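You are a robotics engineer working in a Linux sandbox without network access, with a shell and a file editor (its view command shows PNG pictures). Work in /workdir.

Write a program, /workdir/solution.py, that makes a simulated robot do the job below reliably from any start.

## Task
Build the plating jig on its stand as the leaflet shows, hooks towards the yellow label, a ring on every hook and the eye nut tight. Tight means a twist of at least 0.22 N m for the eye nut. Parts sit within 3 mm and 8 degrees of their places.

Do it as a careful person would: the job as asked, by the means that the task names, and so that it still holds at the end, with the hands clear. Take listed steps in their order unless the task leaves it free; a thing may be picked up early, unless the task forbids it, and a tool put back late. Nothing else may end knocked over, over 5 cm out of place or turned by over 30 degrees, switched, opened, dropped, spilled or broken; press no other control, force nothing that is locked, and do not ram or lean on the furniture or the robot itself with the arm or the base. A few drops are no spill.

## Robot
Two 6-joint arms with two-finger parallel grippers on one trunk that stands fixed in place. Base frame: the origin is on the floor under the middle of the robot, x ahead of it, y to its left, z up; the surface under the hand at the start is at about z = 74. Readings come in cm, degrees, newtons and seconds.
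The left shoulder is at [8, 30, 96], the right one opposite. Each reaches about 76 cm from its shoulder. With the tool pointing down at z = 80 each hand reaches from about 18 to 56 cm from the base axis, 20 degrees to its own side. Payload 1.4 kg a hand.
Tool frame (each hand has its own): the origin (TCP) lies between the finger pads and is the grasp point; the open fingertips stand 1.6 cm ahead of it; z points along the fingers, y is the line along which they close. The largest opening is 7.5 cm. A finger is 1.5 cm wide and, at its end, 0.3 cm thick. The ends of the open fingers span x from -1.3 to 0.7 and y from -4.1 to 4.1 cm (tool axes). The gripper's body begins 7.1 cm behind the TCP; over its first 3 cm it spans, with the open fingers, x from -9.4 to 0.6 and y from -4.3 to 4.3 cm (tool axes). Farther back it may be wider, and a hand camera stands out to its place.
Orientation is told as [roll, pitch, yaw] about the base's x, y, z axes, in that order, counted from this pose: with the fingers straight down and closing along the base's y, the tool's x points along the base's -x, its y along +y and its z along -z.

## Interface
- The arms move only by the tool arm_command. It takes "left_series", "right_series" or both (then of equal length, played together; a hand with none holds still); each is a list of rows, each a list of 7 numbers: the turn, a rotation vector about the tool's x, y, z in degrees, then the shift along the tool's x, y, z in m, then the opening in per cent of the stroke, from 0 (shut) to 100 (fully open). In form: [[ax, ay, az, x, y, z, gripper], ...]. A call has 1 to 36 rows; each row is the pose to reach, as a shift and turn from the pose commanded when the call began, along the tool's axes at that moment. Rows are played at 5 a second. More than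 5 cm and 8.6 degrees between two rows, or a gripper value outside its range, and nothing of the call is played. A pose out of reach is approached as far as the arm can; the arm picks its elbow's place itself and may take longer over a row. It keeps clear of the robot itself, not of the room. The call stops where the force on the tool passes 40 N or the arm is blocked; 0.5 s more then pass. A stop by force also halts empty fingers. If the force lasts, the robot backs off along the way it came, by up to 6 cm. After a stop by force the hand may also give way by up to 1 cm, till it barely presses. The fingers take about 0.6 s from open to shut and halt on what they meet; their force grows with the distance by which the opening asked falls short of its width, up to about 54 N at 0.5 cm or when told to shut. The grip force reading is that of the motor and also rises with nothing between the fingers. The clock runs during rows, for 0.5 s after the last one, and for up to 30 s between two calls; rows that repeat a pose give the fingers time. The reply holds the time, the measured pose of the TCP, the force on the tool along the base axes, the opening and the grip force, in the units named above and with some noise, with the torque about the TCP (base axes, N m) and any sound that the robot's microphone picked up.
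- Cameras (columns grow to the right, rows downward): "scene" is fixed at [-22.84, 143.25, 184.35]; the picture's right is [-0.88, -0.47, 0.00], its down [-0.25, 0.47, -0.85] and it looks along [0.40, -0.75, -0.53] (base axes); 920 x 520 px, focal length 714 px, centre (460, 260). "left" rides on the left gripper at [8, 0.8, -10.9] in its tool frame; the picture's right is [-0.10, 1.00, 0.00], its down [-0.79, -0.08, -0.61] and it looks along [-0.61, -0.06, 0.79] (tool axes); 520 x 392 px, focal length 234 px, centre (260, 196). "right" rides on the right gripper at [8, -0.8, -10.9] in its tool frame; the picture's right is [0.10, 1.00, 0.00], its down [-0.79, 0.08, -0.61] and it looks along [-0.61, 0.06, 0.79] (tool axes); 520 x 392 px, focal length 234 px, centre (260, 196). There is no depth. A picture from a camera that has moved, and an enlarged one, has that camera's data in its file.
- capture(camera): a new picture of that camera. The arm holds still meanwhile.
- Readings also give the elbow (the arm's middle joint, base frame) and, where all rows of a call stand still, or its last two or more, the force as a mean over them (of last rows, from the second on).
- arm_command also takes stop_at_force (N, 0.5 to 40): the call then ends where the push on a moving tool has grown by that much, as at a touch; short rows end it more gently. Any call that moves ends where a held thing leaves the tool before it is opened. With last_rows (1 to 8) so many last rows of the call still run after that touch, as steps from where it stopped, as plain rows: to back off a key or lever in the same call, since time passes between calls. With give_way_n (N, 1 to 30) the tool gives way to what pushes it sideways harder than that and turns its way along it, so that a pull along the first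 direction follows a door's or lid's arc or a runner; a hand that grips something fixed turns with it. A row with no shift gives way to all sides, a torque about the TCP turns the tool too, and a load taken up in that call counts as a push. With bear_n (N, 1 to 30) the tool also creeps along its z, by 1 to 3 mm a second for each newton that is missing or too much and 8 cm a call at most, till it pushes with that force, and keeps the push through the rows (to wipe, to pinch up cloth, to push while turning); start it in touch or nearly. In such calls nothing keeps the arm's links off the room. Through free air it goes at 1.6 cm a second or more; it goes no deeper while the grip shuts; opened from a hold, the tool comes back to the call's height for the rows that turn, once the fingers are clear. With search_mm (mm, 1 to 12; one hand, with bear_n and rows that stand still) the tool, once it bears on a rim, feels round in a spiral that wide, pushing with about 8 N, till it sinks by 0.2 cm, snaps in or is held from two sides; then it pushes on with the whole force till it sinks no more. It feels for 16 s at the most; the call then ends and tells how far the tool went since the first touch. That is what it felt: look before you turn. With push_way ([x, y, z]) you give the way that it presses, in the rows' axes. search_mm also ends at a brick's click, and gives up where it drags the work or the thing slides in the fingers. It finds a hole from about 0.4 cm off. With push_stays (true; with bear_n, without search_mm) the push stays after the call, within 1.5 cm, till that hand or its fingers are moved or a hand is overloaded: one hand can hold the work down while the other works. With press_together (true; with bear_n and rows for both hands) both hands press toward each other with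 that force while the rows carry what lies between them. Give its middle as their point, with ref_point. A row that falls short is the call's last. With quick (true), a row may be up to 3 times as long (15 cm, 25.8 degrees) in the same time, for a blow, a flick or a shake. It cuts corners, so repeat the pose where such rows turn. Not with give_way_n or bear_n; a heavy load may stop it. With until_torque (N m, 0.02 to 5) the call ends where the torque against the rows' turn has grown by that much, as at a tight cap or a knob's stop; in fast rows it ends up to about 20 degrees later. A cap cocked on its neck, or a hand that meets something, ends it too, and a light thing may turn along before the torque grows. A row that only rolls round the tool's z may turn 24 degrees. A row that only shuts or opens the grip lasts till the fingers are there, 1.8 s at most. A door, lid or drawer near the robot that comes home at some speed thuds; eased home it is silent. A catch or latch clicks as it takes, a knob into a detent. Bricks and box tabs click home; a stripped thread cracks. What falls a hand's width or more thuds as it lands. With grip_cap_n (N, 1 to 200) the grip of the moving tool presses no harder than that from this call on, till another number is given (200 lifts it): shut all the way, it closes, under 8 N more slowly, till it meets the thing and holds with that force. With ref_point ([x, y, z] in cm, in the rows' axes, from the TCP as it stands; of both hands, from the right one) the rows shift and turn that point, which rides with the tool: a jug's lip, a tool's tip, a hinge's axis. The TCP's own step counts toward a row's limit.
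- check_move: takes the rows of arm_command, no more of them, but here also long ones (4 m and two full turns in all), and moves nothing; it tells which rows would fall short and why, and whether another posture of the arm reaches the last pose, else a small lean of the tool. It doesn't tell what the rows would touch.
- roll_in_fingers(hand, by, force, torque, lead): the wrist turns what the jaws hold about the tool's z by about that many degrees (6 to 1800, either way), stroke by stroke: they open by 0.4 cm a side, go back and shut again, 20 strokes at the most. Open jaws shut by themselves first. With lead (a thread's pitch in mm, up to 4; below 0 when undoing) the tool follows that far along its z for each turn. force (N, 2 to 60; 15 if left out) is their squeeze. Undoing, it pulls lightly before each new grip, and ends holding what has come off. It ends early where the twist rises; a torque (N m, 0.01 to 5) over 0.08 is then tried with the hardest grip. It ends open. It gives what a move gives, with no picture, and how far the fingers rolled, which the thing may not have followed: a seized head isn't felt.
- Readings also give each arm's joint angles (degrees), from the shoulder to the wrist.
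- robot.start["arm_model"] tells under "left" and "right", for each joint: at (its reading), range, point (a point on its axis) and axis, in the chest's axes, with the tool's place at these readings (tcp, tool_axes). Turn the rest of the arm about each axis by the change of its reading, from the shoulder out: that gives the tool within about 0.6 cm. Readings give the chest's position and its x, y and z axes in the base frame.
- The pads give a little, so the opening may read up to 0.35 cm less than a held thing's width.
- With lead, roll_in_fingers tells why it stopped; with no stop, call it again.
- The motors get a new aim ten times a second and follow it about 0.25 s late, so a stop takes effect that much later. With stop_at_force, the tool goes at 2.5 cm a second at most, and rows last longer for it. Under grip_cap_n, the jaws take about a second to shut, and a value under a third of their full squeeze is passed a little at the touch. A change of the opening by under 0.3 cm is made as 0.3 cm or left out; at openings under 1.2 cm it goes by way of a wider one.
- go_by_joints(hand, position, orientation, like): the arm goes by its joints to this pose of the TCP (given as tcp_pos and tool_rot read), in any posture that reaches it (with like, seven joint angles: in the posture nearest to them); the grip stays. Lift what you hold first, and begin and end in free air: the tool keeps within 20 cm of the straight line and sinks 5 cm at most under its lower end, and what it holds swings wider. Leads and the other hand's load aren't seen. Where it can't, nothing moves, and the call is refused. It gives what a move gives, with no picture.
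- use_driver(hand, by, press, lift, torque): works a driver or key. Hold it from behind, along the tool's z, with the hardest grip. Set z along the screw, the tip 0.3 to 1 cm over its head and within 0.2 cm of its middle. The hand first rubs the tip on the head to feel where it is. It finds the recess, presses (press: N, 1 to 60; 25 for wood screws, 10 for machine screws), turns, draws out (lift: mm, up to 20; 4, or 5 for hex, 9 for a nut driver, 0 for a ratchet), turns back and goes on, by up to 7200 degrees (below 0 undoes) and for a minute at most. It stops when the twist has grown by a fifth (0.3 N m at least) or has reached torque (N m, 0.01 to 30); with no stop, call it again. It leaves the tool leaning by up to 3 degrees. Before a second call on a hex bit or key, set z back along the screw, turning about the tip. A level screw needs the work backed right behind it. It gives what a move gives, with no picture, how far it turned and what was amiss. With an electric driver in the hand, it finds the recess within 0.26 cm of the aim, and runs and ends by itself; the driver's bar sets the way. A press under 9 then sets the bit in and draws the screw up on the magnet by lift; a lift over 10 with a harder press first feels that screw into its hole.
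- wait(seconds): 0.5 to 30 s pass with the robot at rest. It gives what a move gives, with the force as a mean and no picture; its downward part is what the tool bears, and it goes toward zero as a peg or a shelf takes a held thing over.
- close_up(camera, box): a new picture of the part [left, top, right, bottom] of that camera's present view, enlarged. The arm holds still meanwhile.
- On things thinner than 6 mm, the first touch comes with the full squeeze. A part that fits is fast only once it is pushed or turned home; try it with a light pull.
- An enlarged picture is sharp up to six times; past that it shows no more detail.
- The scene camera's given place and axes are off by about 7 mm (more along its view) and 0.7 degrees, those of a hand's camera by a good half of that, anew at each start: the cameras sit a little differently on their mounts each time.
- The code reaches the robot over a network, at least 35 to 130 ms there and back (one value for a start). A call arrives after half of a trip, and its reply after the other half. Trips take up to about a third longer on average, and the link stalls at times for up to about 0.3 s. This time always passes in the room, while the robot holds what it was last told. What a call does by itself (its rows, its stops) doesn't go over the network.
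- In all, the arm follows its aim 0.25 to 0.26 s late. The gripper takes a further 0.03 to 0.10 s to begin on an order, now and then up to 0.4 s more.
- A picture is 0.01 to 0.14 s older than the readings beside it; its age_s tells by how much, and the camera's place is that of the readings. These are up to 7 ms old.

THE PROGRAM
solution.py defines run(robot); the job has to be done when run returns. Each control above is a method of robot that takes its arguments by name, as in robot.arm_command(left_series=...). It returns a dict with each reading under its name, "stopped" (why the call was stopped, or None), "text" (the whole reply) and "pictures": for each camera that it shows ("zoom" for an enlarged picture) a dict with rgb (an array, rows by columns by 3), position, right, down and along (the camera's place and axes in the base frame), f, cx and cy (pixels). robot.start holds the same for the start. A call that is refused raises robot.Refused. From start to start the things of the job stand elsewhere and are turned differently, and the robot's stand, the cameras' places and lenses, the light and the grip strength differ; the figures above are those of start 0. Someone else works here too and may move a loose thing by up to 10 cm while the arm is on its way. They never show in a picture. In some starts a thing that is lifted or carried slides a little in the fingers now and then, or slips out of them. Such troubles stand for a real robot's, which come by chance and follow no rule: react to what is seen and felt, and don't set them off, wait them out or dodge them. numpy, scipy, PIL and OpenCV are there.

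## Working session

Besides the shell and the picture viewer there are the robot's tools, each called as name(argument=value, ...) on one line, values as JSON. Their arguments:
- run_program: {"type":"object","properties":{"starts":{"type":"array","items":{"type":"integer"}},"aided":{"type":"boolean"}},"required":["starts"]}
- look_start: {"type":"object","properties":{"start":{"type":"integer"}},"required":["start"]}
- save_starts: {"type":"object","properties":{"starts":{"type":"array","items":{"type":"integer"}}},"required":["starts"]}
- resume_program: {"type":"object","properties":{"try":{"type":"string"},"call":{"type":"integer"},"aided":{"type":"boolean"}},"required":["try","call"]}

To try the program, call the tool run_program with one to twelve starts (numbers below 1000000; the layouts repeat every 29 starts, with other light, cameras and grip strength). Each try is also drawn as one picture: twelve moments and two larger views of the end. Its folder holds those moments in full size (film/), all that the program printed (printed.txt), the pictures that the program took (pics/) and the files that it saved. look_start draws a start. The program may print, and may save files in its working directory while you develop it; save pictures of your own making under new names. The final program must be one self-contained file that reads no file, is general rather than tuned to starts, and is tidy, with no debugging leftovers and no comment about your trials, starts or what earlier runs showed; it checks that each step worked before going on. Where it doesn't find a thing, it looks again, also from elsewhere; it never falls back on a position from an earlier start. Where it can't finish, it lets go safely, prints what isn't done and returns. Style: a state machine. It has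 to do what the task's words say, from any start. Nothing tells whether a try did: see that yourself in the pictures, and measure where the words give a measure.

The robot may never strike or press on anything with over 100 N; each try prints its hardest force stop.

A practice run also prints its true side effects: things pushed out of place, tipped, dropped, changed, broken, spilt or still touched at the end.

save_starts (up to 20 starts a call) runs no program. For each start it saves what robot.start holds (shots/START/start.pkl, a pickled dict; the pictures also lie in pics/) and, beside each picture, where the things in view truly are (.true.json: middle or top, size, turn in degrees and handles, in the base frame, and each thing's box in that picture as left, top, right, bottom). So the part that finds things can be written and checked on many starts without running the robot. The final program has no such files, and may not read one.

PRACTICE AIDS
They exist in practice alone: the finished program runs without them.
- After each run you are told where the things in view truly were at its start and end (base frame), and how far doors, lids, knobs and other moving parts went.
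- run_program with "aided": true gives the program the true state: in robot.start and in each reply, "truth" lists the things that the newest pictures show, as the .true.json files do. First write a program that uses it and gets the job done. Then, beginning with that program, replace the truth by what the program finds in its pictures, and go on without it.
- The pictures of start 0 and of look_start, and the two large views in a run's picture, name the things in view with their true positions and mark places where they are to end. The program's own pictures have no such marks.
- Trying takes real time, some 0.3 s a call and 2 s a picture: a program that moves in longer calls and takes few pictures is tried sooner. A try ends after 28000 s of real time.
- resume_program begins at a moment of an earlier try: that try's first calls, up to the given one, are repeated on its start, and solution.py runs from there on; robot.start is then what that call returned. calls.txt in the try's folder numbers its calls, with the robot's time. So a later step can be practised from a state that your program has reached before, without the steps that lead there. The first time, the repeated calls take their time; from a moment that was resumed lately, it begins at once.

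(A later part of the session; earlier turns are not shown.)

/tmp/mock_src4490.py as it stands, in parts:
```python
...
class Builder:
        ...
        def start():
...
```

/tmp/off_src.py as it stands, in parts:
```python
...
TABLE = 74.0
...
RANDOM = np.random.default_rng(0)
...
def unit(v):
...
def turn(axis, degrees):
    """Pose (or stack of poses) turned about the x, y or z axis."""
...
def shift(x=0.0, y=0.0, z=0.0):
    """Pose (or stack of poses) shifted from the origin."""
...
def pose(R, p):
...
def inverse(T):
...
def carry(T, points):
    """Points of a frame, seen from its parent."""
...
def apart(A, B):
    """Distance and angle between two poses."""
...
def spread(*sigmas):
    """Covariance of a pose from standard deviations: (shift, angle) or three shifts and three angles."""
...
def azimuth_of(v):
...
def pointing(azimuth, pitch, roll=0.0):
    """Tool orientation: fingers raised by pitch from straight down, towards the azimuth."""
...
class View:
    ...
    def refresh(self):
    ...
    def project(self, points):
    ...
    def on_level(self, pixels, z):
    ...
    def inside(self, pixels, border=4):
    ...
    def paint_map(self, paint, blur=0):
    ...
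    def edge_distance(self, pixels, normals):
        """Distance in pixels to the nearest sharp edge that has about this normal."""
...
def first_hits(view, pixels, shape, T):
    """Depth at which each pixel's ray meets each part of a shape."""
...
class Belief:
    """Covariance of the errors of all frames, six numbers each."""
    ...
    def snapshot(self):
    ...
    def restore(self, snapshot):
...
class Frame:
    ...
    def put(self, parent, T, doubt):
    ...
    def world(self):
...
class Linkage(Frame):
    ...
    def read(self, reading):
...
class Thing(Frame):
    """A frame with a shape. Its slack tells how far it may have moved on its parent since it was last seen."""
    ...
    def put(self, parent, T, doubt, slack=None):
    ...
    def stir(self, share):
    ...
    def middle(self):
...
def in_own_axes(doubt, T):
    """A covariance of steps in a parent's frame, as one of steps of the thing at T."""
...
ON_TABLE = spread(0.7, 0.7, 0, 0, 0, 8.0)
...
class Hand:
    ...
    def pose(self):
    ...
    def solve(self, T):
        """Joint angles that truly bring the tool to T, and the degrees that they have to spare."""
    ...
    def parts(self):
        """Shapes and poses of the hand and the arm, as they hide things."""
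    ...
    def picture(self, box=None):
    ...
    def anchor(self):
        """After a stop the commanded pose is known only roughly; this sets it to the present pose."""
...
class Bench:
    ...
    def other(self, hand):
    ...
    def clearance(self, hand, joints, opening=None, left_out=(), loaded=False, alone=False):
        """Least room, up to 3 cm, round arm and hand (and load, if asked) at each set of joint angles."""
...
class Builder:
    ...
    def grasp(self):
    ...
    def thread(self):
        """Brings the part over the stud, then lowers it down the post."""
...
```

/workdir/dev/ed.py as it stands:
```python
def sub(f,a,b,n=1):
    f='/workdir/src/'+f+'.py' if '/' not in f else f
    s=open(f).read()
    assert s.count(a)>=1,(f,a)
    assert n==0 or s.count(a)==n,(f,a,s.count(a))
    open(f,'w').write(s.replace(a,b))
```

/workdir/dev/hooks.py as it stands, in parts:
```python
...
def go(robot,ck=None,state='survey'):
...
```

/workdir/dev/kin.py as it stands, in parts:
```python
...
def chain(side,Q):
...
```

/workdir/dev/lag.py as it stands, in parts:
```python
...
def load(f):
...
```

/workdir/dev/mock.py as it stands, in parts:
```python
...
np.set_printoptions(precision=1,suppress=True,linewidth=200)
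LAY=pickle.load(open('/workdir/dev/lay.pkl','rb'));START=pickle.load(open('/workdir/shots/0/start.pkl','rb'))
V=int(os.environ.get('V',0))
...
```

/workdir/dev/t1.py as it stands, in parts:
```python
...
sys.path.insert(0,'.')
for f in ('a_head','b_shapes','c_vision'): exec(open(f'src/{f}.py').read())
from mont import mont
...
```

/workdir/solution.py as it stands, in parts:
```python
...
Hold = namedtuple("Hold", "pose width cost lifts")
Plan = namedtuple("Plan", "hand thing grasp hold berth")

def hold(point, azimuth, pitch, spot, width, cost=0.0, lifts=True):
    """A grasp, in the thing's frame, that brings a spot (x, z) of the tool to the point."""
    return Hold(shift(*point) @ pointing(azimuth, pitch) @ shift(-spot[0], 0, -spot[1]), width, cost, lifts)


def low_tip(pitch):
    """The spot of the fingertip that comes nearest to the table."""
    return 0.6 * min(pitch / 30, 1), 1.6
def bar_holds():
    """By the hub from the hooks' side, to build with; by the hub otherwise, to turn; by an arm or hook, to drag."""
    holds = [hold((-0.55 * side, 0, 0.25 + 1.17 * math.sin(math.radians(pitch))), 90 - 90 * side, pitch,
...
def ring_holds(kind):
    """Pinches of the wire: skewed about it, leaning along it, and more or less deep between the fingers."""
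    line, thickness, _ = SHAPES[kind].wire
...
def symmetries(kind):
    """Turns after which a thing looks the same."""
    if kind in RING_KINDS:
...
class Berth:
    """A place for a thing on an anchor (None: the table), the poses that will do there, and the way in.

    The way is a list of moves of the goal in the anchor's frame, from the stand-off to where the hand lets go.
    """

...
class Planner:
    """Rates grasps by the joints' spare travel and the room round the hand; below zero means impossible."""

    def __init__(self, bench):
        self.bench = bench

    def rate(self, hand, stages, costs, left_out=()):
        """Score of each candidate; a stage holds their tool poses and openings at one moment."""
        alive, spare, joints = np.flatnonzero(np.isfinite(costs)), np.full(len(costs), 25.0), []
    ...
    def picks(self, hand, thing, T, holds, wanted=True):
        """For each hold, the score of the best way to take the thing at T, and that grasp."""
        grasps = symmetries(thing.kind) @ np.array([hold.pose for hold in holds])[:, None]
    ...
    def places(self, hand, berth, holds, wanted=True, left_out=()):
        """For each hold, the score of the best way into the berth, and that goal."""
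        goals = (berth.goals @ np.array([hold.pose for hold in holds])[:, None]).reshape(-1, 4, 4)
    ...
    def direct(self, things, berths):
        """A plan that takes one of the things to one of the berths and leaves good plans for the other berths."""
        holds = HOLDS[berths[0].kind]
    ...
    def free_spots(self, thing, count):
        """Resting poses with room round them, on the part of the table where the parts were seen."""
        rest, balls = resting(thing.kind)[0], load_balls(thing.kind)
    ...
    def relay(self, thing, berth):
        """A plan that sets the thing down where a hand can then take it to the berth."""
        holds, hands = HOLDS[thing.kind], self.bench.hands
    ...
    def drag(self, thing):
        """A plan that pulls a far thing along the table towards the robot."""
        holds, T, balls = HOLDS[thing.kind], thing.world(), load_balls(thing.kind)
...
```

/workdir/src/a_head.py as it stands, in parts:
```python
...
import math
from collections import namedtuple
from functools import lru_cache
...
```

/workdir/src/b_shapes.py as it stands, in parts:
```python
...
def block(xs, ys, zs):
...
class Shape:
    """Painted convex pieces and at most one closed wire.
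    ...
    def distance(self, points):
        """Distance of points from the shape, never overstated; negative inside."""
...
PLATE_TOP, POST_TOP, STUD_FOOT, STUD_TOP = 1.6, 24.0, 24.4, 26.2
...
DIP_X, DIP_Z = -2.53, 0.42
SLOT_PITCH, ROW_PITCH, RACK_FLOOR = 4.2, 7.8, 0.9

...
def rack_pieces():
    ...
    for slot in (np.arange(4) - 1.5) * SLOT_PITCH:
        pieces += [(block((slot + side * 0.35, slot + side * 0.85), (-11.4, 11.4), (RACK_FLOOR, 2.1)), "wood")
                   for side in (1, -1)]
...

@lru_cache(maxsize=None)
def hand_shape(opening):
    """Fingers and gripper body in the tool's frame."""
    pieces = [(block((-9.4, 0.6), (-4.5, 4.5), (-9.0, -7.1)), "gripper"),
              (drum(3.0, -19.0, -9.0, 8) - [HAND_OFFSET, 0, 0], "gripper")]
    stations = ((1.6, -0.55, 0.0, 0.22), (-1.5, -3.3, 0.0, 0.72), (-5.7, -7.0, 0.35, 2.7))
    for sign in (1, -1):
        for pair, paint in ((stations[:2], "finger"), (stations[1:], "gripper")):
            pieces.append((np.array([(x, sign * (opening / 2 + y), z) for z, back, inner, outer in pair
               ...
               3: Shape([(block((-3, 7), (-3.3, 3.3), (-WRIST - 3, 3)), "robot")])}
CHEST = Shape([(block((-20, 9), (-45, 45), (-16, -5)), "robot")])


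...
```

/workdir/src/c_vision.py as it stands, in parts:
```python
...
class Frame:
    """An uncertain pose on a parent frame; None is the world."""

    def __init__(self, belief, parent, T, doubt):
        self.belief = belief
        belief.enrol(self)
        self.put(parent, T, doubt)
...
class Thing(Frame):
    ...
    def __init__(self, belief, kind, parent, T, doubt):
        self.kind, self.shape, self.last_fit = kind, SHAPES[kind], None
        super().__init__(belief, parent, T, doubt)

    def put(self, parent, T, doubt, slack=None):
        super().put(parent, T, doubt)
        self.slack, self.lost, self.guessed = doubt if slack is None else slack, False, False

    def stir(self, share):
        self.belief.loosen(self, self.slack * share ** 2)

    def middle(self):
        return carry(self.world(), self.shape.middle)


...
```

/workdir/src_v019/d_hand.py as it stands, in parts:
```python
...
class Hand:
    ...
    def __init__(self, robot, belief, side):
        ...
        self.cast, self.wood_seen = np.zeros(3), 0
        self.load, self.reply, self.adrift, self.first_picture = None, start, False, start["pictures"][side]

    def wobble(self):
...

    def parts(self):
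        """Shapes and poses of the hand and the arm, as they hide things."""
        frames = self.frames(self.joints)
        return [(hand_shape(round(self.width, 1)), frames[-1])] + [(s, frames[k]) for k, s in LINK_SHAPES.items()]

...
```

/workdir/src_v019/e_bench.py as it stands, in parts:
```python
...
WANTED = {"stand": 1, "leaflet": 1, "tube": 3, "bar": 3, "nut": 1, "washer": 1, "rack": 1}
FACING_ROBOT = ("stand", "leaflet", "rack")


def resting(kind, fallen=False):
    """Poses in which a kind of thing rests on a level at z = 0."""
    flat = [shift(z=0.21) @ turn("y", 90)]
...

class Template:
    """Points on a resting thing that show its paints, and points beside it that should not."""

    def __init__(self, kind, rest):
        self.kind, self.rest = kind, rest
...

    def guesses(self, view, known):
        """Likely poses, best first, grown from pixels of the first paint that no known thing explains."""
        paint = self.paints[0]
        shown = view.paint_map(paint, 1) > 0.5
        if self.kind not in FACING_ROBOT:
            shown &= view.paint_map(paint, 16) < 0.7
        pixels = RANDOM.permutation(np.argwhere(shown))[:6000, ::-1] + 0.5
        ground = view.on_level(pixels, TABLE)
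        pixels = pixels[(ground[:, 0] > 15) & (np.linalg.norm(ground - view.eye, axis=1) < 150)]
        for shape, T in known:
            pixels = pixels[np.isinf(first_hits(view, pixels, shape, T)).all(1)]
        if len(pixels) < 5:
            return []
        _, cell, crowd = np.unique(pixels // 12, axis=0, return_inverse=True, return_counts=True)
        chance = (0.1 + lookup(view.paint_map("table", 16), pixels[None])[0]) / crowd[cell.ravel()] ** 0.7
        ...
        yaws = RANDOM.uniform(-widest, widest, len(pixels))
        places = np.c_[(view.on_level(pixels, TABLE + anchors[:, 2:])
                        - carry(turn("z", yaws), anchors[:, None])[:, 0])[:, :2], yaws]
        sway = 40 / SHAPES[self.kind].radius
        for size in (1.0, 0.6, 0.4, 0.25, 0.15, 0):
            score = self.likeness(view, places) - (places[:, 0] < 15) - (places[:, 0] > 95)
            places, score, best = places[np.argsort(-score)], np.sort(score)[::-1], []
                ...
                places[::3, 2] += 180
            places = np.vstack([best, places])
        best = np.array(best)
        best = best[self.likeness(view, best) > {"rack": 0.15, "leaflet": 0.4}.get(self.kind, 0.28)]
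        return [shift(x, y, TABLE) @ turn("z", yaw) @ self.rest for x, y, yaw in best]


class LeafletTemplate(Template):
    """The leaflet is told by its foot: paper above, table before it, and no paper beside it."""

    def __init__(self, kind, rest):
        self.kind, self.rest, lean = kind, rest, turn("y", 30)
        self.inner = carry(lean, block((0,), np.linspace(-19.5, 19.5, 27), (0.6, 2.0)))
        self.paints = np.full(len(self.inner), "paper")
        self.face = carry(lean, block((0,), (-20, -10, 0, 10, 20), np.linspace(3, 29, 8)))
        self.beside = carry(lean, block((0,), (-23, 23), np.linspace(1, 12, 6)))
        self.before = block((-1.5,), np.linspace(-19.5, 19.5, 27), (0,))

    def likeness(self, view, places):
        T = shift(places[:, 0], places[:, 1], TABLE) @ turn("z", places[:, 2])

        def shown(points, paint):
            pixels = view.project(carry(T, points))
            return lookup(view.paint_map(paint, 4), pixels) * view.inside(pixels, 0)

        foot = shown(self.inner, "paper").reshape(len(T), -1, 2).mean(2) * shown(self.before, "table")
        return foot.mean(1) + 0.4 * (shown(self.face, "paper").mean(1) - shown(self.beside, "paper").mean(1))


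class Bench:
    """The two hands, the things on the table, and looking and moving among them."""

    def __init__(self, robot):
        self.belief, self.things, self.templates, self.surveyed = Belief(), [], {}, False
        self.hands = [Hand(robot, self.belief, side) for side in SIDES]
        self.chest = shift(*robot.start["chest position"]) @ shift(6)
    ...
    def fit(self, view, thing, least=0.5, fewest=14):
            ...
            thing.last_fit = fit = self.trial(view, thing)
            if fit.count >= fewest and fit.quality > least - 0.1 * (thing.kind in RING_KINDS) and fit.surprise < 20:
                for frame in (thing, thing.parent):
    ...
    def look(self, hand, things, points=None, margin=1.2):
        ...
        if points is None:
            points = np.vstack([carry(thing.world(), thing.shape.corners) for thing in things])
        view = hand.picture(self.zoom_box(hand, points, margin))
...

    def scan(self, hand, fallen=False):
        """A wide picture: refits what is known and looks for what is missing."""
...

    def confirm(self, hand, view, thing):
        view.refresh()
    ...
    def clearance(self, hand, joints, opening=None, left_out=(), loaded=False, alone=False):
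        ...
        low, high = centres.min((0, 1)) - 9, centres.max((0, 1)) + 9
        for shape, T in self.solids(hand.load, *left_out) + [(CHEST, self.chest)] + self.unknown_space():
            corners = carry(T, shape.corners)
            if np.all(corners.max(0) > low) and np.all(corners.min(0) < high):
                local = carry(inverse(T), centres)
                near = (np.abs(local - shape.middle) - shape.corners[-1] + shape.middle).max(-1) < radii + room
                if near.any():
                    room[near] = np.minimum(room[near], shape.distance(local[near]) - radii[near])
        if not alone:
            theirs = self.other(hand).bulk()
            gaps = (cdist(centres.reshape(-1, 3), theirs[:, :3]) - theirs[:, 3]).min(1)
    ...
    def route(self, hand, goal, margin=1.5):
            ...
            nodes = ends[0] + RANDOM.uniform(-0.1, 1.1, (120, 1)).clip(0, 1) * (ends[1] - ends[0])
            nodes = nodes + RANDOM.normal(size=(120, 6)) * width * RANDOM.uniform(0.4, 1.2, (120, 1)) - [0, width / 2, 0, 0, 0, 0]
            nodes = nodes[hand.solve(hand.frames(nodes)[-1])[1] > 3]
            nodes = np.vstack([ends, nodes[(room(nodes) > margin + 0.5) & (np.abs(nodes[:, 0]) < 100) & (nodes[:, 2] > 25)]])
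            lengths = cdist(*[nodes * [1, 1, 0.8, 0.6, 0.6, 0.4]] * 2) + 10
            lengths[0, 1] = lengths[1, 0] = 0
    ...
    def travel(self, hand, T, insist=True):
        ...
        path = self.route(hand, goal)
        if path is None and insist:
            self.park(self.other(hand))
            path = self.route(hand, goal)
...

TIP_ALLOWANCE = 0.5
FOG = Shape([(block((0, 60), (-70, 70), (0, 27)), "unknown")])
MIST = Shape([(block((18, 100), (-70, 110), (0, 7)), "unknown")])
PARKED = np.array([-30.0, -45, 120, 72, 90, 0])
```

```bash
cd /workdir; python - <<'E'
import sys
sys.path.insert(0,'/workdir/dev')
from ed import sub
# ---- shapes
sub('b_shapes','''CHEST = Shape([(block((-20, 9), (-45, 45), (-16, -5)), "robot")])
''','''CAMERA = Shape([(block((7, 10.5), (-2.5, 2.5), (-13.6, -10.2)), "robot"),
                (block((0, 7), (-1, 1), (-13, -11)), "robot")])
CHEST = Shape([(block((-20, 9), (-45, 45), (-16, -5)), "robot")])
FOG = Shape([(block((0, 60), (-70, 70), (0, 27)), "unknown")])
MIST = Shape([(block((18, 100), (-70, 110), (0, 7)), "unknown")])
''')
sub('b_shapes','SLOT_PITCH, ROW_PITCH, RACK_FLOOR = 4.2, 7.8, 0.9','SLOT_PITCH, ROW_PITCH, RACK_FLOOR, RACK_TOP = 4.2, 7.8, 0.9, 2.1')
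sub('b_shapes','''        pieces += [(block((slot + side * 0.35, slot + side * 0.85), (-11.4, 11.4), (RACK_FLOOR, 2.1)), "wood")''','''        pieces += [(block((slot + side * 0.35, slot + side * 0.85), (-11.4, 11.4), (RACK_FLOOR, RACK_TOP)), "wood")''')
# ---- vision
sub('c_vision','''    """An uncertain pose on a parent frame; None is the world."""

''','''    """An uncertain pose on a parent frame; None is the world."""

    kind = "hand"

''')
sub('c_vision','''        self.kind, self.shape, self.last_fit = kind, SHAPES[kind], None
''','''        self.kind, self.shape, self.last_fit, self.tries = kind, SHAPES[kind], None, Counter()
''')
sub('c_vision','''        self.slack, self.lost, self.guessed = doubt if slack is None else slack, False, False

''','''        self.slack = doubt if slack is None else slack
        self.lost = self.sought = self.guessed = self.fallen = False

    def support(self):
        return "table" if self.parent is None else self.parent.kind

''')
sub('c_vision','''    def middle(self):
        return carry(self.world(), self.shape.middle)
''','''    def corners(self):
        return carry(self.world(), self.shape.corners)
''')
sub('a_head','from collections import namedtuple','from collections import Counter, namedtuple')
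# ---- hand
sub('d_hand','''    def parts(self):
        """Shapes and poses of the hand and the arm, as they hide things."""
        frames = self.frames(self.joints)
''','''    def parts(self, joints=None):
        """Shapes and poses of the hand and the arm."""
        frames = self.frames(self.joints if joints is None else joints)
''')
sub('d_hand','''        self.load, self.reply, self.adrift, self.first_picture = None, start, False, start["pictures"][side]
''','''        self.load = self.hold = None
        self.reply, self.adrift, self.first_picture = start, False, start["pictures"][side]
''')
# ---- bench
sub('e_bench','''TIP_ALLOWANCE = 0.5
FOG = Shape([(block((0, 60), (-70, 70), (0, 27)), "unknown")])
MIST = Shape([(block((18, 100), (-70, 110), (0, 7)), "unknown")])
PARKED = np.array([-30.0, -45, 120, 72, 90, 0])
''','')
s=open('/workdir/src/e_bench.py').read().rstrip()+'\n';open('/workdir/src/e_bench.py','w').write(s)
sub('e_bench','''FACING_ROBOT = ("stand", "leaflet", "rack")
''','''FACING_ROBOT = ("stand", "leaflet", "rack")
PROPPED_UP = spread(0.3, 0.3, 0.4, 8.0, 8.0, 0)
TIP_ALLOWANCE = 0.5
PARKED = np.array([-30.0, -45, 120, 72, 90, 0])
''')
sub('e_bench','''    def guesses(self, view, known):
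        """Likely poses, best first, grown from pixels of the first paint that no known thing explains."""
        paint = self.paints[0]
        shown = view.paint_map(paint, 1) > 0.5
        if self.kind not in FACING_ROBOT:
            shown &= view.paint_map(paint, 16) < 0.7
        pixels = RANDOM.permutation(np.argwhere(shown))[:6000, ::-1] + 0.5
        ground = view.on_level(pixels, TABLE)
        pixels = pixels[(ground[:, 0] > 15) & (np.linalg.norm(ground - view.eye, axis=1) < 150)]
        for shape, T in known:
            pixels = pixels[np.isinf(first_hits(view, pixels, shape, T)).all(1)]
        if len(pixels) < 5:
            return []
        _, cell, crowd''','''    def seeds(self, view, known):
        """Places that would explain pixels of the first paint."""
        paint = self.paints[0]
        shown = view.paint_map(paint, 1) > 0.5
        if self.kind not in FACING_ROBOT:
            shown &= view.paint_map(paint, 16) < 0.7
        pixels = unexplained(view, RANDOM.permutation(np.argwhere(shown))[:6000, ::-1] + 0.5, known)
        if len(pixels) < 5:
            return np.zeros((0, 3))
        _, cell, crowd''')
sub('e_bench','''        places = np.c_[(view.on_level(pixels, TABLE + anchors[:, 2:])
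                        - carry(turn("z", yaws), anchors[:, None])[:, 0])[:, :2], yaws]
        sway = 40 / SHAPES[self.kind].radius
        for size in (1.0, 0.6, 0.4, 0.25, 0.15, 0):
''','''        middles = view.on_level(pixels, TABLE + anchors[:, 2:]) - carry(turn("z", yaws), anchors[:, None])[:, 0]
        return np.c_[middles[:, :2], yaws]

    def guesses(self, view, known):
        """Likely poses, best first, where no known thing shows."""
        places, sway = self.seeds(view, known), 40 / SHAPES[self.kind].radius
        for size in self.steps if len(places) else ():
''')
sub('e_bench','''            places = np.vstack([best, places])
        best = np.array(best)
        best = best[self.likeness(view, best) > {"rack": 0.15, "leaflet": 0.4}.get(self.kind, 0.28)]
        return [shift(x, y, TABLE) @ turn("z", yaw) @ self.rest for x, y, yaw in best]
''','''            places = np.vstack([best, places])
            if size == 0:
                good = self.likeness(view, np.array(best)) > LEAST_LIKENESS.get(self.kind, 0.28)
                return [shift(x, y, TABLE) @ turn("z", yaw) @ self.rest for x, y, yaw in np.array(best)[good]]
        return []


class RingTemplate(Template):
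    """A lying ring mirrors its surroundings; it is told by the sharp edges on both sides of its wire."""

    steps = (0.2, 0.12, 0.06, 0)

    def __init__(self, kind, rest):
        self.kind, self.rest, self.line = kind, rest, carry(rest, SHAPES[kind].wire[0][::3])

    def seeds(self, view, known):
        pixels = unexplained(view, block(*(np.arange(12.0, size - 12, 4) for size in view.size), (0,))[:, :2], known)
        middles = view.on_level(pixels, TABLE)[:, :2]
        yaws = range(0, 120, 12) if self.kind == "triangle ring" else [0]
        places = [np.c_[middles, np.full(len(middles), yaw)] for yaw in yaws if len(middles)]
        return np.vstack([np.zeros((0, 3))] + [each[np.argsort(-self.likeness(view, each))[:200]] for each in places])

    def likeness(self, view, places):
        points = carry(shift(places[:, 0], places[:, 1], TABLE) @ turn("z", places[:, 2]), self.line)
        pixels, depth = view.project(points), np.maximum(view.local(points)[..., 2:], 2)
        normals = unit(np.roll(pixels, 1, 1) - np.roll(pixels, -1, 1))[..., ::-1] * [-1, 1]
        half = normals * SHAPES[self.kind].wire[1] * view.focal / depth
        return np.mean([view.inside(rim) / (1 + (view.edge_distance(rim, normals) / 2) ** 2)
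                        for rim in (pixels + half, pixels - half)], (0, 2))
''')
sub('e_bench','''class Template:
    """Points on a resting thing that show its paints, and points beside it that should not."""

''','''def unexplained(view, pixels, known):
    """Those of the pixels that look at the table's level, with no known thing in the way."""
    ground = view.on_level(pixels, TABLE)
    pixels = pixels[(ground[:, 0] > 15) & (np.linalg.norm(ground - view.eye, axis=1) < 150)]
    for shape, T in known:
        shelves = np.isin(shape.paints, ("grey", "wood"))
        pixels = pixels[np.isinf(first_hits(view, pixels, shape, T))[:, ~shelves].all(1)]
    return pixels


class Template:
    """Points on a resting thing that show its paints, and points beside it that should not."""

    steps = (1.0, 0.6, 0.4, 0.25, 0.15, 0)

''')
sub('e_bench','''FACING_ROBOT = (''','''LEAST_LIKENESS = {"rack": 0.15, "leaflet": 0.4, **dict.fromkeys(RING_KINDS, 0.5)}
FACING_ROBOT = (''')
sub('e_bench','''class Bench:
''','''@lru_cache(maxsize=None)
def templates(kind, fallen):
    style = RingTemplate if kind in RING_KINDS else LeafletTemplate if kind == "leaflet" else Template
    return [style(kind, rest) for rest in resting(kind, fallen)]


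class Bench:
''')
sub('e_bench','''    """The two hands, the things on the table, and looking and moving among them."""
''','''    """The two hands, the things on the table, and looking and moving among them.

    While a ring changes hands, giver holds the true shapes of the giving arm, so that the other can come close.
    """
''')
sub('e_bench','''        self.belief, self.things, self.templates, self.surveyed = Belief(), [], {}, False
''','''        self.belief, self.things, self.giver, self.table_edges = Belief(), [], [], None
        self.surveyed = False
''')
sub('e_bench','''            if fit.count >= fewest and fit.quality > least - 0.1 * (thing.kind in RING_KINDS) and fit.surprise < 20:''',
'''            if fit.count >= fewest and fit.quality > max(least, 0.6 * (thing.kind in RING_KINDS)) and fit.surprise < 20:''')
sub('e_bench','np.vstack([carry(thing.world(), thing.shape.corners) for thing in things])','np.vstack([thing.corners() for thing in things])')
s=open('/workdir/src/e_bench.py').read()
a=s.index('    def scan(self');b=s.index('    def confirm(self')
s=s[:a]+'''    def scan(self, hand, points, fallen):
        """A wide picture refits what is known and is searched for what is missing; rings need a closer one."""
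        wide = hand.picture()
        self.learn_cast(hand, wide)
        for thing in self.all_of("stand") + self.all_of("bar") + self.all_of("tube"):
            thing.stir(0.15)
            self.fit(wide, thing, 0.7, 40)
        for kind in self.missing():
            view = hand.picture(self.zoom_box(hand, points, 9.0)) if kind in RING_KINDS else wide
            for template in templates(kind, fallen):
                view.refresh()
                guesses = template.guesses(view, self.hiders()) if kind in self.missing() else []
                for seen in [inverse(view.camera) @ T for T in guesses[:5]]:
                    if kind in self.missing():
                        self.try_guess(hand, view, template, hand.camera.world() @ seen, fallen)

    def try_guess(self, hand, view, template, T, fallen):
        """Accepts a guessed thing if its outline fits, also in an enlarged picture, and if it has room."""
        view.refresh()
        kind, rest = template.kind, template.rest
        ground = T @ inverse(rest)
        levels = TABLE + np.array([0, RACK_FLOOR, PLATE_TOP, RACK_TOP] if fallen else [0])
        places = [shift(*view.on_level(view.project(ground[:3, 3]), level)) @ turn("z", azimuth_of(ground[:, 0])) @ rest
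                  for level in levels]
        T = next((place for place in places if not self.crowded(kind, place)), None)
        if T is None:
            return
        raised = PROPPED_UP * (T is not places[0])
        doubt, slack = (in_own_axes(each + raised, rest) for each in (LEVEL + GUESSED.get(kind, ON_TABLE), ON_TABLE))
        saved, known = self.belief.snapshot(), list(self.things)
        twins = [thing for thing in self.all_of(kind) if thing.parent is None and apart(thing.world(), T)[0] < 4]
        thing = twins[0] if twins else Thing(self.belief, kind, None, T, doubt)
        thing.put(None, T, doubt, FIXED if kind in FACING_ROBOT else slack)
        thing.guessed, thing.fallen = True, fallen
        self.things += [] if twins else [thing]
        found = self.confirm_rack(hand, thing) if kind == "rack" else self.confirm(hand, view, thing)
        if not found or (not raised.any() and self.crowded(kind, thing.world(), thing)):
            self.things = known
            self.belief.restore(saved)

    def crowded(self, kind, T, *left_out):
        """Whether a thing at T would stand in another."""
        if kind in FACING_ROBOT:
            balls = np.array([[0, 0, 0.3, 0.8]])
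        else:
            balls = load_balls(kind)
        return any((shape.distance(carry(inverse(place) @ T, balls[:, :3])) - balls[:, 3]).min() < -0.3
                   for shape, place in self.solids(*left_out))

'''+s[b:]
open('/workdir/src/e_bench.py','w').write(s)
sub('e_bench','''        for shape, T in self.solids(hand.load, *left_out) + [(CHEST, self.chest)] + self.unknown_space():
            corners = carry(T, shape.corners)
            if np.all(corners.max(0) > low) and np.all(corners.min(0) < high):
                local = carry(inverse(T), centres)
                near = (np.abs(local - shape.middle) - shape.corners[-1] + shape.middle).max(-1) < radii + room
                if near.any():
                    room[near] = np.minimum(room[near], shape.distance(local[near]) - radii[near])
        if not alone:
''','''        still = self.solids(hand.load, *left_out) + [(CHEST, self.chest)] + self.unknown_space()
        for (shape, T), reach in [(each, radii) for each in still] + [(each, radii + 0.6) for each in self.giver]:
            corners = carry(T, shape.corners)
            if np.all(corners.max(0) > low) and np.all(corners.min(0) < high):
                local = carry(inverse(T), centres)
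                near = (np.abs(local - shape.middle) - shape.corners[-1] + shape.middle).max(-1) < reach + room
                if near.any():
                    room[near] = np.minimum(room[near], shape.distance(local[near]) - reach[near])
        if not (alone or self.giver):
''')
sub('e_bench','''        if path is None and insist:
''','''        if path is None and insist and not self.giver:
''')
sub('e_bench','''            nodes = nodes + RANDOM.normal(size=(120, 6)) * width * RANDOM.uniform(0.4, 1.2, (120, 1)) - [0, width / 2, 0, 0, 0, 0]
            nodes = nodes[hand.solve(hand.frames(nodes)[-1])[1] > 3]
            nodes = np.vstack([ends, nodes[(room(nodes) > margin + 0.5) & (np.abs(nodes[:, 0]) < 100) & (nodes[:, 2] > 25)]])
''','''            nodes += width * (RANDOM.normal(size=(120, 6)) * RANDOM.uniform(0.4, 1.2, (120, 1)) - [0, 0.5, 0, 0, 0, 0])
            reachable = hand.solve(hand.frames(nodes)[-1])[1] > 3
            nodes = np.vstack([ends, nodes[reachable & (np.abs(nodes[:, 0]) < 100) & (nodes[:, 2] > 25)]])
            nodes = nodes[(room(nodes) > margin + 0.5) | (np.arange(len(nodes)) < 2)]
''')
E
grep -n "middle()" src/*.py
```

```text
(no output)
```

```bash
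cd /workdir; python - <<'E'
import sys
sys.path.insert(0,'/workdir/dev')
from ed import sub
sub('c_vision','self.guessed = self.fallen = False','self.guessed = self.propped = False')
sub('e_bench','thing.guessed, thing.fallen = True, fallen','thing.guessed, thing.propped = True, propped')
sub('e_bench','''        raised = PROPPED_UP * (T is not places[0])
        doubt, slack = (in_own_axes(each + raised, rest) for each in (LEVEL + GUESSED.get(kind, ON_TABLE), ON_TABLE))
''','''        propped = T is not places[0]
        doubt, slack = (in_own_axes(each + propped * PROPPED_UP, rest)
                        for each in (LEVEL + GUESSED.get(kind, ON_TABLE), ON_TABLE))
''')
sub('e_bench','(not raised.any() and self.crowded','(not propped and self.crowded')
sub('e_bench','''        if kind in FACING_ROBOT:
            balls = np.array([[0, 0, 0.3, 0.8]])
        else:
            balls = load_balls(kind)
''','''        balls = np.array([[0, 0, 0.3, 0.8]]) if kind in FACING_ROBOT else load_balls(kind)
''')
sub('e_bench','''    for shape, T in known:
        shelves = np.isin(shape.paints, ("grey", "wood"))
        pixels = pixels[np.isinf(first_hits(view, pixels, shape, T))[:, ~shelves].all(1)]
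''','''    for shape, T in known:
        pixels = pixels[np.isinf(first_hits(view, pixels, shape, T)).all(1)]
''')
sub('b_shapes','''CAMERA = Shape(''','''POST = Shape(SHAPES["stand"].pieces[1:])
CAMERA = Shape(''')
sub('e_bench','''                guesses = template.guesses(view, self.hiders()) if kind in self.missing() else []
''','''                guesses = template.guesses(view, self.known(fallen)) if kind in self.missing() else []
''')
sub('e_bench','''    # ------------------------------------------------------------ looking
''','''    def known(self, fallen):
        """Shapes that explain what a picture shows; a fallen part may lie on the rack or on the stand's plate."""
        stands, racks = (self.all_of(kind) * fallen for kind in ("stand", "rack"))
        return self.hiders(*stands, *racks) + [(POST, stand.world()) for stand in stands]

    # ------------------------------------------------------------ looking
''')
E
cat > src/f_plan.py <<'E'


# ---------------------------------------------------------------- grasps, places and plans

STAND_OFF, GAPE, LET_GO, LIFT = 4.0, 2.0, 1.3, 3.0
WIDE_GAPE, NUT_PILOT = 5.4, 0.65
NUT_SEAT = STUD_FOOT + WASHER_HEIGHT
Hold = namedtuple("Hold", "pose width cost lifts shallow", defaults=(True, False))
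Plan = namedtuple("Plan", "hand thing grasp hold berth")


def hold(point, azimuth, pitch, spot, width, cost=0.0, lifts=True):
    """A grasp, in the thing's frame, that brings a spot (x, z) of the tool to the point."""
    return Hold(shift(*point) @ pointing(azimuth, pitch) @ shift(-spot[0], 0, -spot[1]), width, cost, lifts)


def low_tip(pitch):
    """The spot of the fingertip that comes nearest to the table."""
    return 0.6 * min(pitch / 30, 1), 1.6


def bar_holds():
    """By the hub from the hooks' side, to build with; by the hub otherwise, to turn; by an arm or hook, to drag."""
    holds = [hold((-0.55 * side, 0, 0.25 + 1.17 * math.sin(math.radians(pitch))), 90 - 90 * side, pitch,
                  (-0.55, 1.6), 2.8, 0.2) for side in (1, -1) for pitch in (30, 44, 47, 50, 53)]
    for azimuth in (90, -90):
        holds += [hold((0, 0, 0.3), azimuth, pitch, low_tip(pitch), 2.8) for pitch in (0, 15, 30, 45)]
        holds += [hold((0, y, 0.3), azimuth, pitch, low_tip(pitch), 1.04, 0.5, False)
                  for y in (-9.5, -6.5, 6.5, 9.5) for pitch in (15, 30, 45)]
    return holds + [hold((-2.6, y, 0.05), 0, pitch, low_tip(pitch), 0.56, 1.0, False)
                    for y in HOOK_PLACES for pitch in (35, 50)]


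def nut_holds():
    """By the eye, flat or across; by the collar, for a nut that has toppled."""
    holds = [hold((0, 0, EYE_CENTRE), azimuth, pitch, (0, 0.2), width, cost)
             for azimuth, width, cost in ((90, 0.7, 0), (0, 3.4, 1.5)) for pitch in (25, 40, 48, 54, 57)]
    return holds + [hold((0, 0, 0.9), azimuth, pitch, (0, 1.1), 2.4, 2.5)
                    for azimuth in (0, 90) for pitch in (52, 58, 64)]


def ring_holds(kind):
    """Pinches of the wire: skewed about it, leaning along it, and more or less deep between the fingers."""
    line, thickness, _ = SHAPES[kind].wire
    places = (-0.7, 0, 0.7) if kind == "triangle ring" else (0,)
    upright = itertools.product(places, range(-45, 46, 15), range(-60, 61, 20), (0.75, 1.0))
    skewed = itertools.product((0,), (-90, -75, -60, 60, 75, 90), (-45, -25, 0, 25, 45), (0.9, 1.35))
    holds = []
    for along, twist, lean, depth in itertools.chain(upright, skewed):
        T = (turn("x", 180) @ shift(0, along, -line[:, 2].min()) @ turn("y", twist) @ pointing(90, lean)
             @ shift(0.1, 0, -depth))
        if hand_shape(2 * thickness + 0.35).distance(carry(inverse(T), line)).min() > thickness - 0.02:
            cost = (twist / 60) ** 2 + (lean / 110) ** 2 + 1.2 * (depth - 0.75)
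            holds.append(Hold(T, 2 * thickness, cost, shallow=depth > 1.2))
    return holds


HOLDS = {
    "tube": [hold((0, 0, z), 0, pitch, (0, 0.9), 2.8) for pitch in (0, 25, 45, 52, 58, 64) for z in (1.0, 1.5)],
    "bar": bar_holds(),
    "washer": [hold((0, 0, -WASHER_HEIGHT / 2), 0, pitch, low_tip(pitch), 2.8, pitch / 100)
               for pitch in (0, 20, 35, 42, 50, 55)],
    "nut": nut_holds(),
    **{kind: ring_holds(kind) for kind in RING_KINDS},
}


@lru_cache(maxsize=None)
def symmetries(kind):
    """Turns after which a thing looks the same."""
    if kind in RING_KINDS:
        spins, flip = turn("x", np.arange(0, 360, 120 if kind == "triangle ring" else 15)), turn("z", 180)
    elif kind in ("tube", "washer"):
        spins, flip = turn("z", np.arange(0, 360, 12)), turn("x", 180)
    else:
        return turn("z", [0, 180] if kind == "nut" else [0])
    return np.concatenate([spins, spins @ flip])


class Berth:
    """A place for a thing on an anchor (None: the table), the poses that will do there, and the way in.

    The way is a list of moves of the goal in the anchor's frame, from the stand-off to where the hand lets go.
    """

    def __init__(self, kind, anchor, rest, way, slack):
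        self.kind, self.anchor, self.rest, self.way, self.slack = kind, anchor, rest, way, slack
        self.goals, self.costs, self.thing = rest @ symmetries(kind), 0.0, None

    def base(self):
        return np.eye(4) if self.anchor is None else self.anchor.world()

    def place(self):
        return self.base() @ self.rest


class PostBerth(Berth):
    """A place on the post, at a level above the table; entry is the rise at which the part clears the stud."""

    def __init__(self, kind, stand, level):
        self.entry = STUD_TOP - level
        way = shift(z=np.r_[self.entry + 1.8, np.linspace(self.entry, 0, int(self.entry / 5) + 2)])
        super().__init__(kind, stand, shift(z=level - SHAPES[kind].corners[0, 2]), way,
                         spread(0.05, 0.05, 0.1, 1.5, 1.5, 2.5))
        if kind == "nut":
            self.goals, self.slack = self.rest @ turn("z", np.arange(0, 360, 5)), spread(0.03, 0.03, 0.2, 0.7, 0.7, 15)


class HookBerth(Berth):
    """A ring's place on a hook; the ring may come in swung a little about the hook's dip."""

    def __init__(self, kind, bar, place):
        line, thickness, _ = SHAPES[kind].wire
        drop = 2.0 if kind == "triangle ring" else math.sqrt((line[0, 1] - thickness) ** 2 - 0.28 ** 2)
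        way = shift([-3.3, -2.0, -1.1, 0, 0], 0, [drop + 0.72, drop + 0.72, drop + 0.68, drop + 0.1, 0.2])
        self.dip, swings = shift(DIP_X, place, DIP_Z), np.array([0, -7, 7, -14, 14])
        super().__init__(kind, bar, self.dip @ shift(z=-drop), way, spread(0.25, 0.1, 0.08, 4, 3, 8))
        self.goals = ((self.dip @ turn("y", swings) @ shift(z=-drop))[:, None] @ symmetries(kind)).reshape(-1, 4, 4)
        self.costs = np.repeat((swings / 11) ** 2, len(symmetries(kind)))


def post_berths(stand):
    """The places on the post, from the bottom up; the nut's is where it starts on the thread."""
    berths, level = [], PLATE_TOP
    for kind in ("tube", "bar") * 3 + ("washer",):
        berths.append(PostBerth(kind, stand, level))
        level += np.ptp(SHAPES[kind].corners[:, 2])
    return berths + [PostBerth("nut", stand, STUD_TOP - NUT_PILOT)]


def table_berth(kind, rest, way=shift(z=[LIFT, 0.05])):
    return Berth(kind, None, rest, way, in_own_axes(ON_TABLE + LEVEL, pose(rest[:3, :3], (0, 0, 0))))


def lift_for(thing):
    """How far a thing is raised once it is gripped."""
    return {"hand": 0.0, "bar": 0.5}.get(thing.support(), LIFT)


class Planner:
    """Rates grasps by the joints' spare travel and the room round the hand; below zero means impossible.

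    With a whim above zero the holds are rated partly by chance, so that a step that failed is tried another way.
    """

    def __init__(self, bench):
        self.bench, self.whim = bench, 0.0

    def rate(self, hand, stages, costs, left_out=()):
        """Score of each candidate; a stage holds their tool poses and openings at one moment."""
        least_spare, least_room = (3, 0.2) if hand.load is None else (1, 0.05)
        alive, spare, joints = np.flatnonzero(np.isfinite(costs)), np.full(len(costs), 25.0), []
        for tools, _ in stages:
            joints.append(np.zeros((len(costs), 6)))
            joints[-1][alive], left = hand.solve(tools[alive])
            spare[alive] = np.minimum(spare[alive], left)
            alive = alive[spare[alive] > least_spare]
        ease = 15 + 1.5 * np.sqrt(np.maximum(spare, 0) / 25) - costs
        alive = alive[np.argsort(-ease[alive] + RANDOM.uniform(0, 1, len(alive)))][:700]
        room = np.full(len(costs), 1.5)
        for (_, openings), angles in zip(stages, joints):
            if len(alive):
                found = self.bench.clearance(hand, angles[alive], openings[alive], left_out, alone=True)
                room[alive] = np.minimum(room[alive], found)
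                alive = alive[room[alive] > least_room]
        score = np.full(len(costs), -np.inf)
        score[alive] = ease[alive] + 1.2 * np.log(room[alive])
        return score

    def picks(self, hand, thing, T, wanted=True, dragging=False):
        """For each hold, the score of the best way to take the thing at T, and that grasp."""
        holds = HOLDS[thing.kind]
        grasps = symmetries(thing.kind) @ np.array([hold.pose for hold in holds])[:, None]
        tools = (shift(z=0.4 * thing.propped) @ T @ grasps).reshape(-1, 4, 4)
        apt = np.array([(hold.lifts or dragging) and (thing.parent is None or not hold.shallow) for hold in holds])
        costs = [hold.cost for hold in holds] + RANDOM.uniform(0, min(self.whim, 2), len(holds))
        costs, widths = (np.repeat(each, grasps.shape[1])
                         for each in (np.where(apt & wanted, costs, np.inf), [hold.width for hold in holds]))
        stages = [(tools @ shift(z=-STAND_OFF * share), widths + GAPE) for share in (0, 0.5, 1)]
        stages.append((shift(z=0 if dragging else lift_for(thing)) @ tools, widths))
        score = self.rate(hand, stages, costs, [thing]).reshape(len(holds), -1)
        return score.max(1), grasps[np.arange(len(holds)), score.argmax(1)]

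    def places(self, hand, berth, holds, wanted=True, left_out=()):
        """For each hold, the score of the best way into the berth, and that goal."""
        goals = (berth.goals @ np.array([hold.pose for hold in holds])[:, None]).reshape(-1, 4, 4)
        widths = np.repeat([hold.width for hold in holds], len(berth.goals))
        costs = np.where(wanted, np.zeros(len(holds)), np.inf)[:, None] + berth.costs + np.zeros(len(berth.goals))
        way = berth.base() @ berth.way
        last = way[-1] @ goals
        stages = [(last, widths + LET_GO)] + [(move @ goals, widths) for move in way[:-1]]
        stages.append((last @ shift(z=-STAND_OFF), widths + LET_GO))
        score = self.rate(hand, stages, costs.ravel(), left_out).reshape(len(holds), -1)
        return score.max(1), berth.goals[score.argmax(1)]

    def deliver(self, hand, berths):
        """The best of the berths for what a hand holds, and the goal there; None if it can reach none."""
        held = [hand.hold._replace(pose=inverse(hand.load.T))]
        options = [(*self.places(hand, berth, held), berth) for berth in berths]
        options = [(score[0], berth, goals[0]) for score, goals, berth in options if score[0] > 0]
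        return max(options, key=lambda option: option[0])[1:] if options else None

    def plan(self, things, berths):
        """A plan that takes one of the things to one of the berths, or a step nearer to that."""
        ways = [partial(self.direct, things, berths)] if things else []
        if berths[0].kind in RING_KINDS:
            ways += [partial(self.fetch, thing, berths[0]) for thing in things]
        else:
            ways += [partial(self.relay, thing, berths[0]) for thing in things]
            ways += [partial(self.drag, thing) for thing in things if thing.kind == "bar"]
        return next(filter(None, (way() for way in ways)), None)

    def direct(self, things, berths):
        """A plan that takes one of the things to one of the berths and leaves good plans for the other berths."""
        holds = HOLDS[berths[0].kind]
        scores, plans = np.full((len(berths), max(len(things), len(berths))), -100.0), {}
        for hand in self.bench.hands:
            picks = [self.picks(hand, thing, thing.world()) for thing in things]
            wanted = np.any([np.isfinite(score) for score, _ in picks], 0)
            for row, berth in enumerate(berths if wanted.any() else []):
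                placing = self.places(hand, berth, holds, wanted, things if len(things) == 1 else ())[0]
                for column, (picking, grasps) in enumerate(picks):
                    best = np.argmax(picking + placing)
                    if picking[best] + placing[best] > scores[row, column]:
                        scores[row, column] = picking[best] + placing[best]
                        plans[row, column] = Plan(hand, things[column], grasps[best], holds[best], berth)
        pairs = [pair for pair in zip(*linear_sum_assignment(-scores)) if pair in plans]
        return plans[max(pairs, key=scores.__getitem__)] if pairs else None

    def fetch(self, thing, berth):
        """A plan that takes the thing with the best hold there is, whether or not that suits the berth."""
        options = [(*self.picks(hand, thing, thing.world()), hand) for hand in self.bench.hands]
        score, grasps, hand = max(options, key=lambda option: option[0].max())
        best = score.argmax()
        return Plan(hand, thing, grasps[best], HOLDS[thing.kind][best], berth) if score[best] > 0 else None

    def handover(self, giver, berths):
        """Joint angles at which a hand best holds out its ring, and the plan of the hand that takes it."""
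        bench, ring, taker = self.bench, giver.load, self.bench.other(giver)
        holds = HOLDS[ring.kind]
        ends = np.array([self.places(taker, berth, holds, left_out=[ring])[0] for berth in berths])
        lows, highs = (32, -10, TABLE + 12, -30, 20, -100), (48, 10, TABLE + 30, 100, 100, 100)
        x, y, z, inward, pitch, roll = RANDOM.uniform(lows, highs, (600, 6)).T
        joints, spare = giver.solve(shift(x, y, z) @ pointing(-giver.sign * inward, pitch, roll))
        joints = joints[spare > 12]
        joints, options = joints[bench.clearance(giver, joints, loaded=True, alone=True) > 2.5], []
        for count, angles in enumerate(joints[:40]):
            bench.giver = giver.parts(angles) + [(CAMERA, giver.frames(angles)[-1])]
            onward = ends.max(0) if count < 25 and np.isfinite(ends).any() else np.zeros(len(holds))
            picking, grasps = self.picks(taker, ring, giver.frames(angles)[-1] @ ring.T, np.isfinite(onward))
            best = np.argmax(picking + onward)
            plan = Plan(taker, ring, grasps[best], holds[best], berths[ends[:, best].argmax()])
            options += [(picking[best] + onward[best], angles, plan)] if picking[best] > 0 else []
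            if len(options) >= 6:
                break
        bench.giver = []
        return max(options, key=lambda option: option[0])[1:] if options else None

    def swing(self, nut):
        """The hand, pitch and middle azimuth that best allow a quarter turn round the nut's eye."""
        eye, options = carry(nut.world(), (0, 0, EYE_CENTRE)), []
        pitches, asides = (grid.ravel() for grid in np.meshgrid(np.arange(35, 76, 5), np.arange(-20, 21, 10)))
        for hand in self.bench.hands:
            middles = asides + azimuth_of(eye - hand.origin[:3, 3])
            stages = [(shift(*eye) @ pointing(middles + aside, pitches), np.full(len(pitches), WIDE_GAPE))
                      for aside in (-50, 0, 50)]
            score = self.rate(hand, stages, np.abs(pitches - 55) / 100, [nut])
            options.append((score.max(), hand, pitches[score.argmax()], middles[score.argmax()]))
        return max(options, key=lambda option: option[0])[1:]

    def free_spots(self, thing, count, rest=None):
        """Resting poses with room round them, on the part of the table where the parts were seen."""
        rest, balls, edges = resting(thing.kind)[0] if rest is None else rest, load_balls(thing.kind), self.bench.edges
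        places = RANDOM.uniform([25, -35, -180], [65, 65, 180], (60 * count, 3))
        places = places[np.argsort(np.linalg.norm(places[:, :2] - thing.world()[:2, 3], axis=1)
                                   * RANDOM.uniform(0.3, 1, len(places)))]
        spots = shift(*places[:, :2].T, TABLE) @ turn("z", places[:, 2]) @ rest
        points = carry(spots, balls[:, :3])
        room = 4 - (points[..., :2] @ edges[:, :2].T + edges[:, 2]).max(2)
        for shape, T in self.bench.solids(thing):
            room = np.minimum(room, shape.distance(carry(inverse(T), points).reshape(-1, 3)).reshape(room.shape))
        return spots[(room - balls[:, 3]).min(1) > 3.0][:count]

    def aside(self, hand):
        """A berth on the table for what a hand holds: in its resting pose if that can be, else as it is held."""
        thing, balls = hand.load, load_balls(hand.load.kind)
        tilted = pose(thing.world()[:3, :3], (0, 0, 0))
        as_held = shift(z=(balls[:, 3] - carry(tilted, balls[:, :3])[:, 2]).max()) @ tilted
        for rest in (None, as_held):
            for spot in self.free_spots(thing, 60, rest):
                berth = table_berth(thing.kind, spot)
                if self.deliver(hand, [berth]):
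                    return berth
        return None

    def relay(self, thing, berth):
        """A plan that sets the thing down where a hand can then take it to the berth."""
        holds, hands = HOLDS[thing.kind], self.bench.hands
        picks = [self.picks(hand, thing, thing.world()) for hand in hands]
        ends = [self.places(hand, berth, holds, left_out=[thing])[0] for hand in hands]
        if not (np.isfinite(ends).any() and np.isfinite([score for score, _ in picks]).any()):
            return None
        options = []
        for spot in self.free_spots(thing, 150):
            onward = max((self.picks(hand, thing, spot, np.isfinite(end))[0] + end).max()
                         for hand, end in zip(hands, ends))
            for hand, (picking, grasps) in zip(hands, picks) if onward > 0 else []:
                stop = table_berth(thing.kind, spot)
                total = picking + self.places(hand, stop, holds, np.isfinite(picking), [thing])[0]
                best = total.argmax()
                if total[best] > 0:
                    options.append((onward + total[best], Plan(hand, thing, grasps[best], holds[best], stop)))
            if len(options) >= 6:
                break
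        return max(options, key=lambda option: option[0])[1] if options else None

    def drag(self, thing):
        """A plan that pulls a far thing along the table towards the robot."""
        holds, T, balls = HOLDS[thing.kind], thing.world(), load_balls(thing.kind)
        for length, aside, hand in itertools.product((12, 7, 4), (0, 25, -25), self.bench.hands):
            picking, grasps = self.picks(hand, thing, T, dragging=True)
            pull = length * turn("z", azimuth_of(hand.origin[:3, 3] - T[:3, 3]) + aside)[:3, 0]
            stop = table_berth(thing.kind, shift(*pull) @ T, shift(*np.outer(-pull, [0.6, 0.3, 0])))
            swept = carry(stop.way @ stop.rest, balls[:, :3]).reshape(-1, 3)
            if min(shape.distance(carry(inverse(place), swept)).min() for shape, place in self.bench.solids(thing)) > 2:
                total = picking + self.places(hand, stop, holds, np.isfinite(picking), [thing])[0]
                if total.max() > 0:
                    return Plan(hand, thing, grasps[total.argmax()], holds[total.argmax()]._replace(lifts=False), stop)
        return None
E
python - <<'E'
import sys
sys.path.insert(0,'/workdir/dev')
from ed import sub
sub('a_head','from functools import lru_cache','from functools import lru_cache, partial')
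sub('e_bench','self.giver, self.table_edges','self.giver, self.edges')
E
```

```text
(no output)
```

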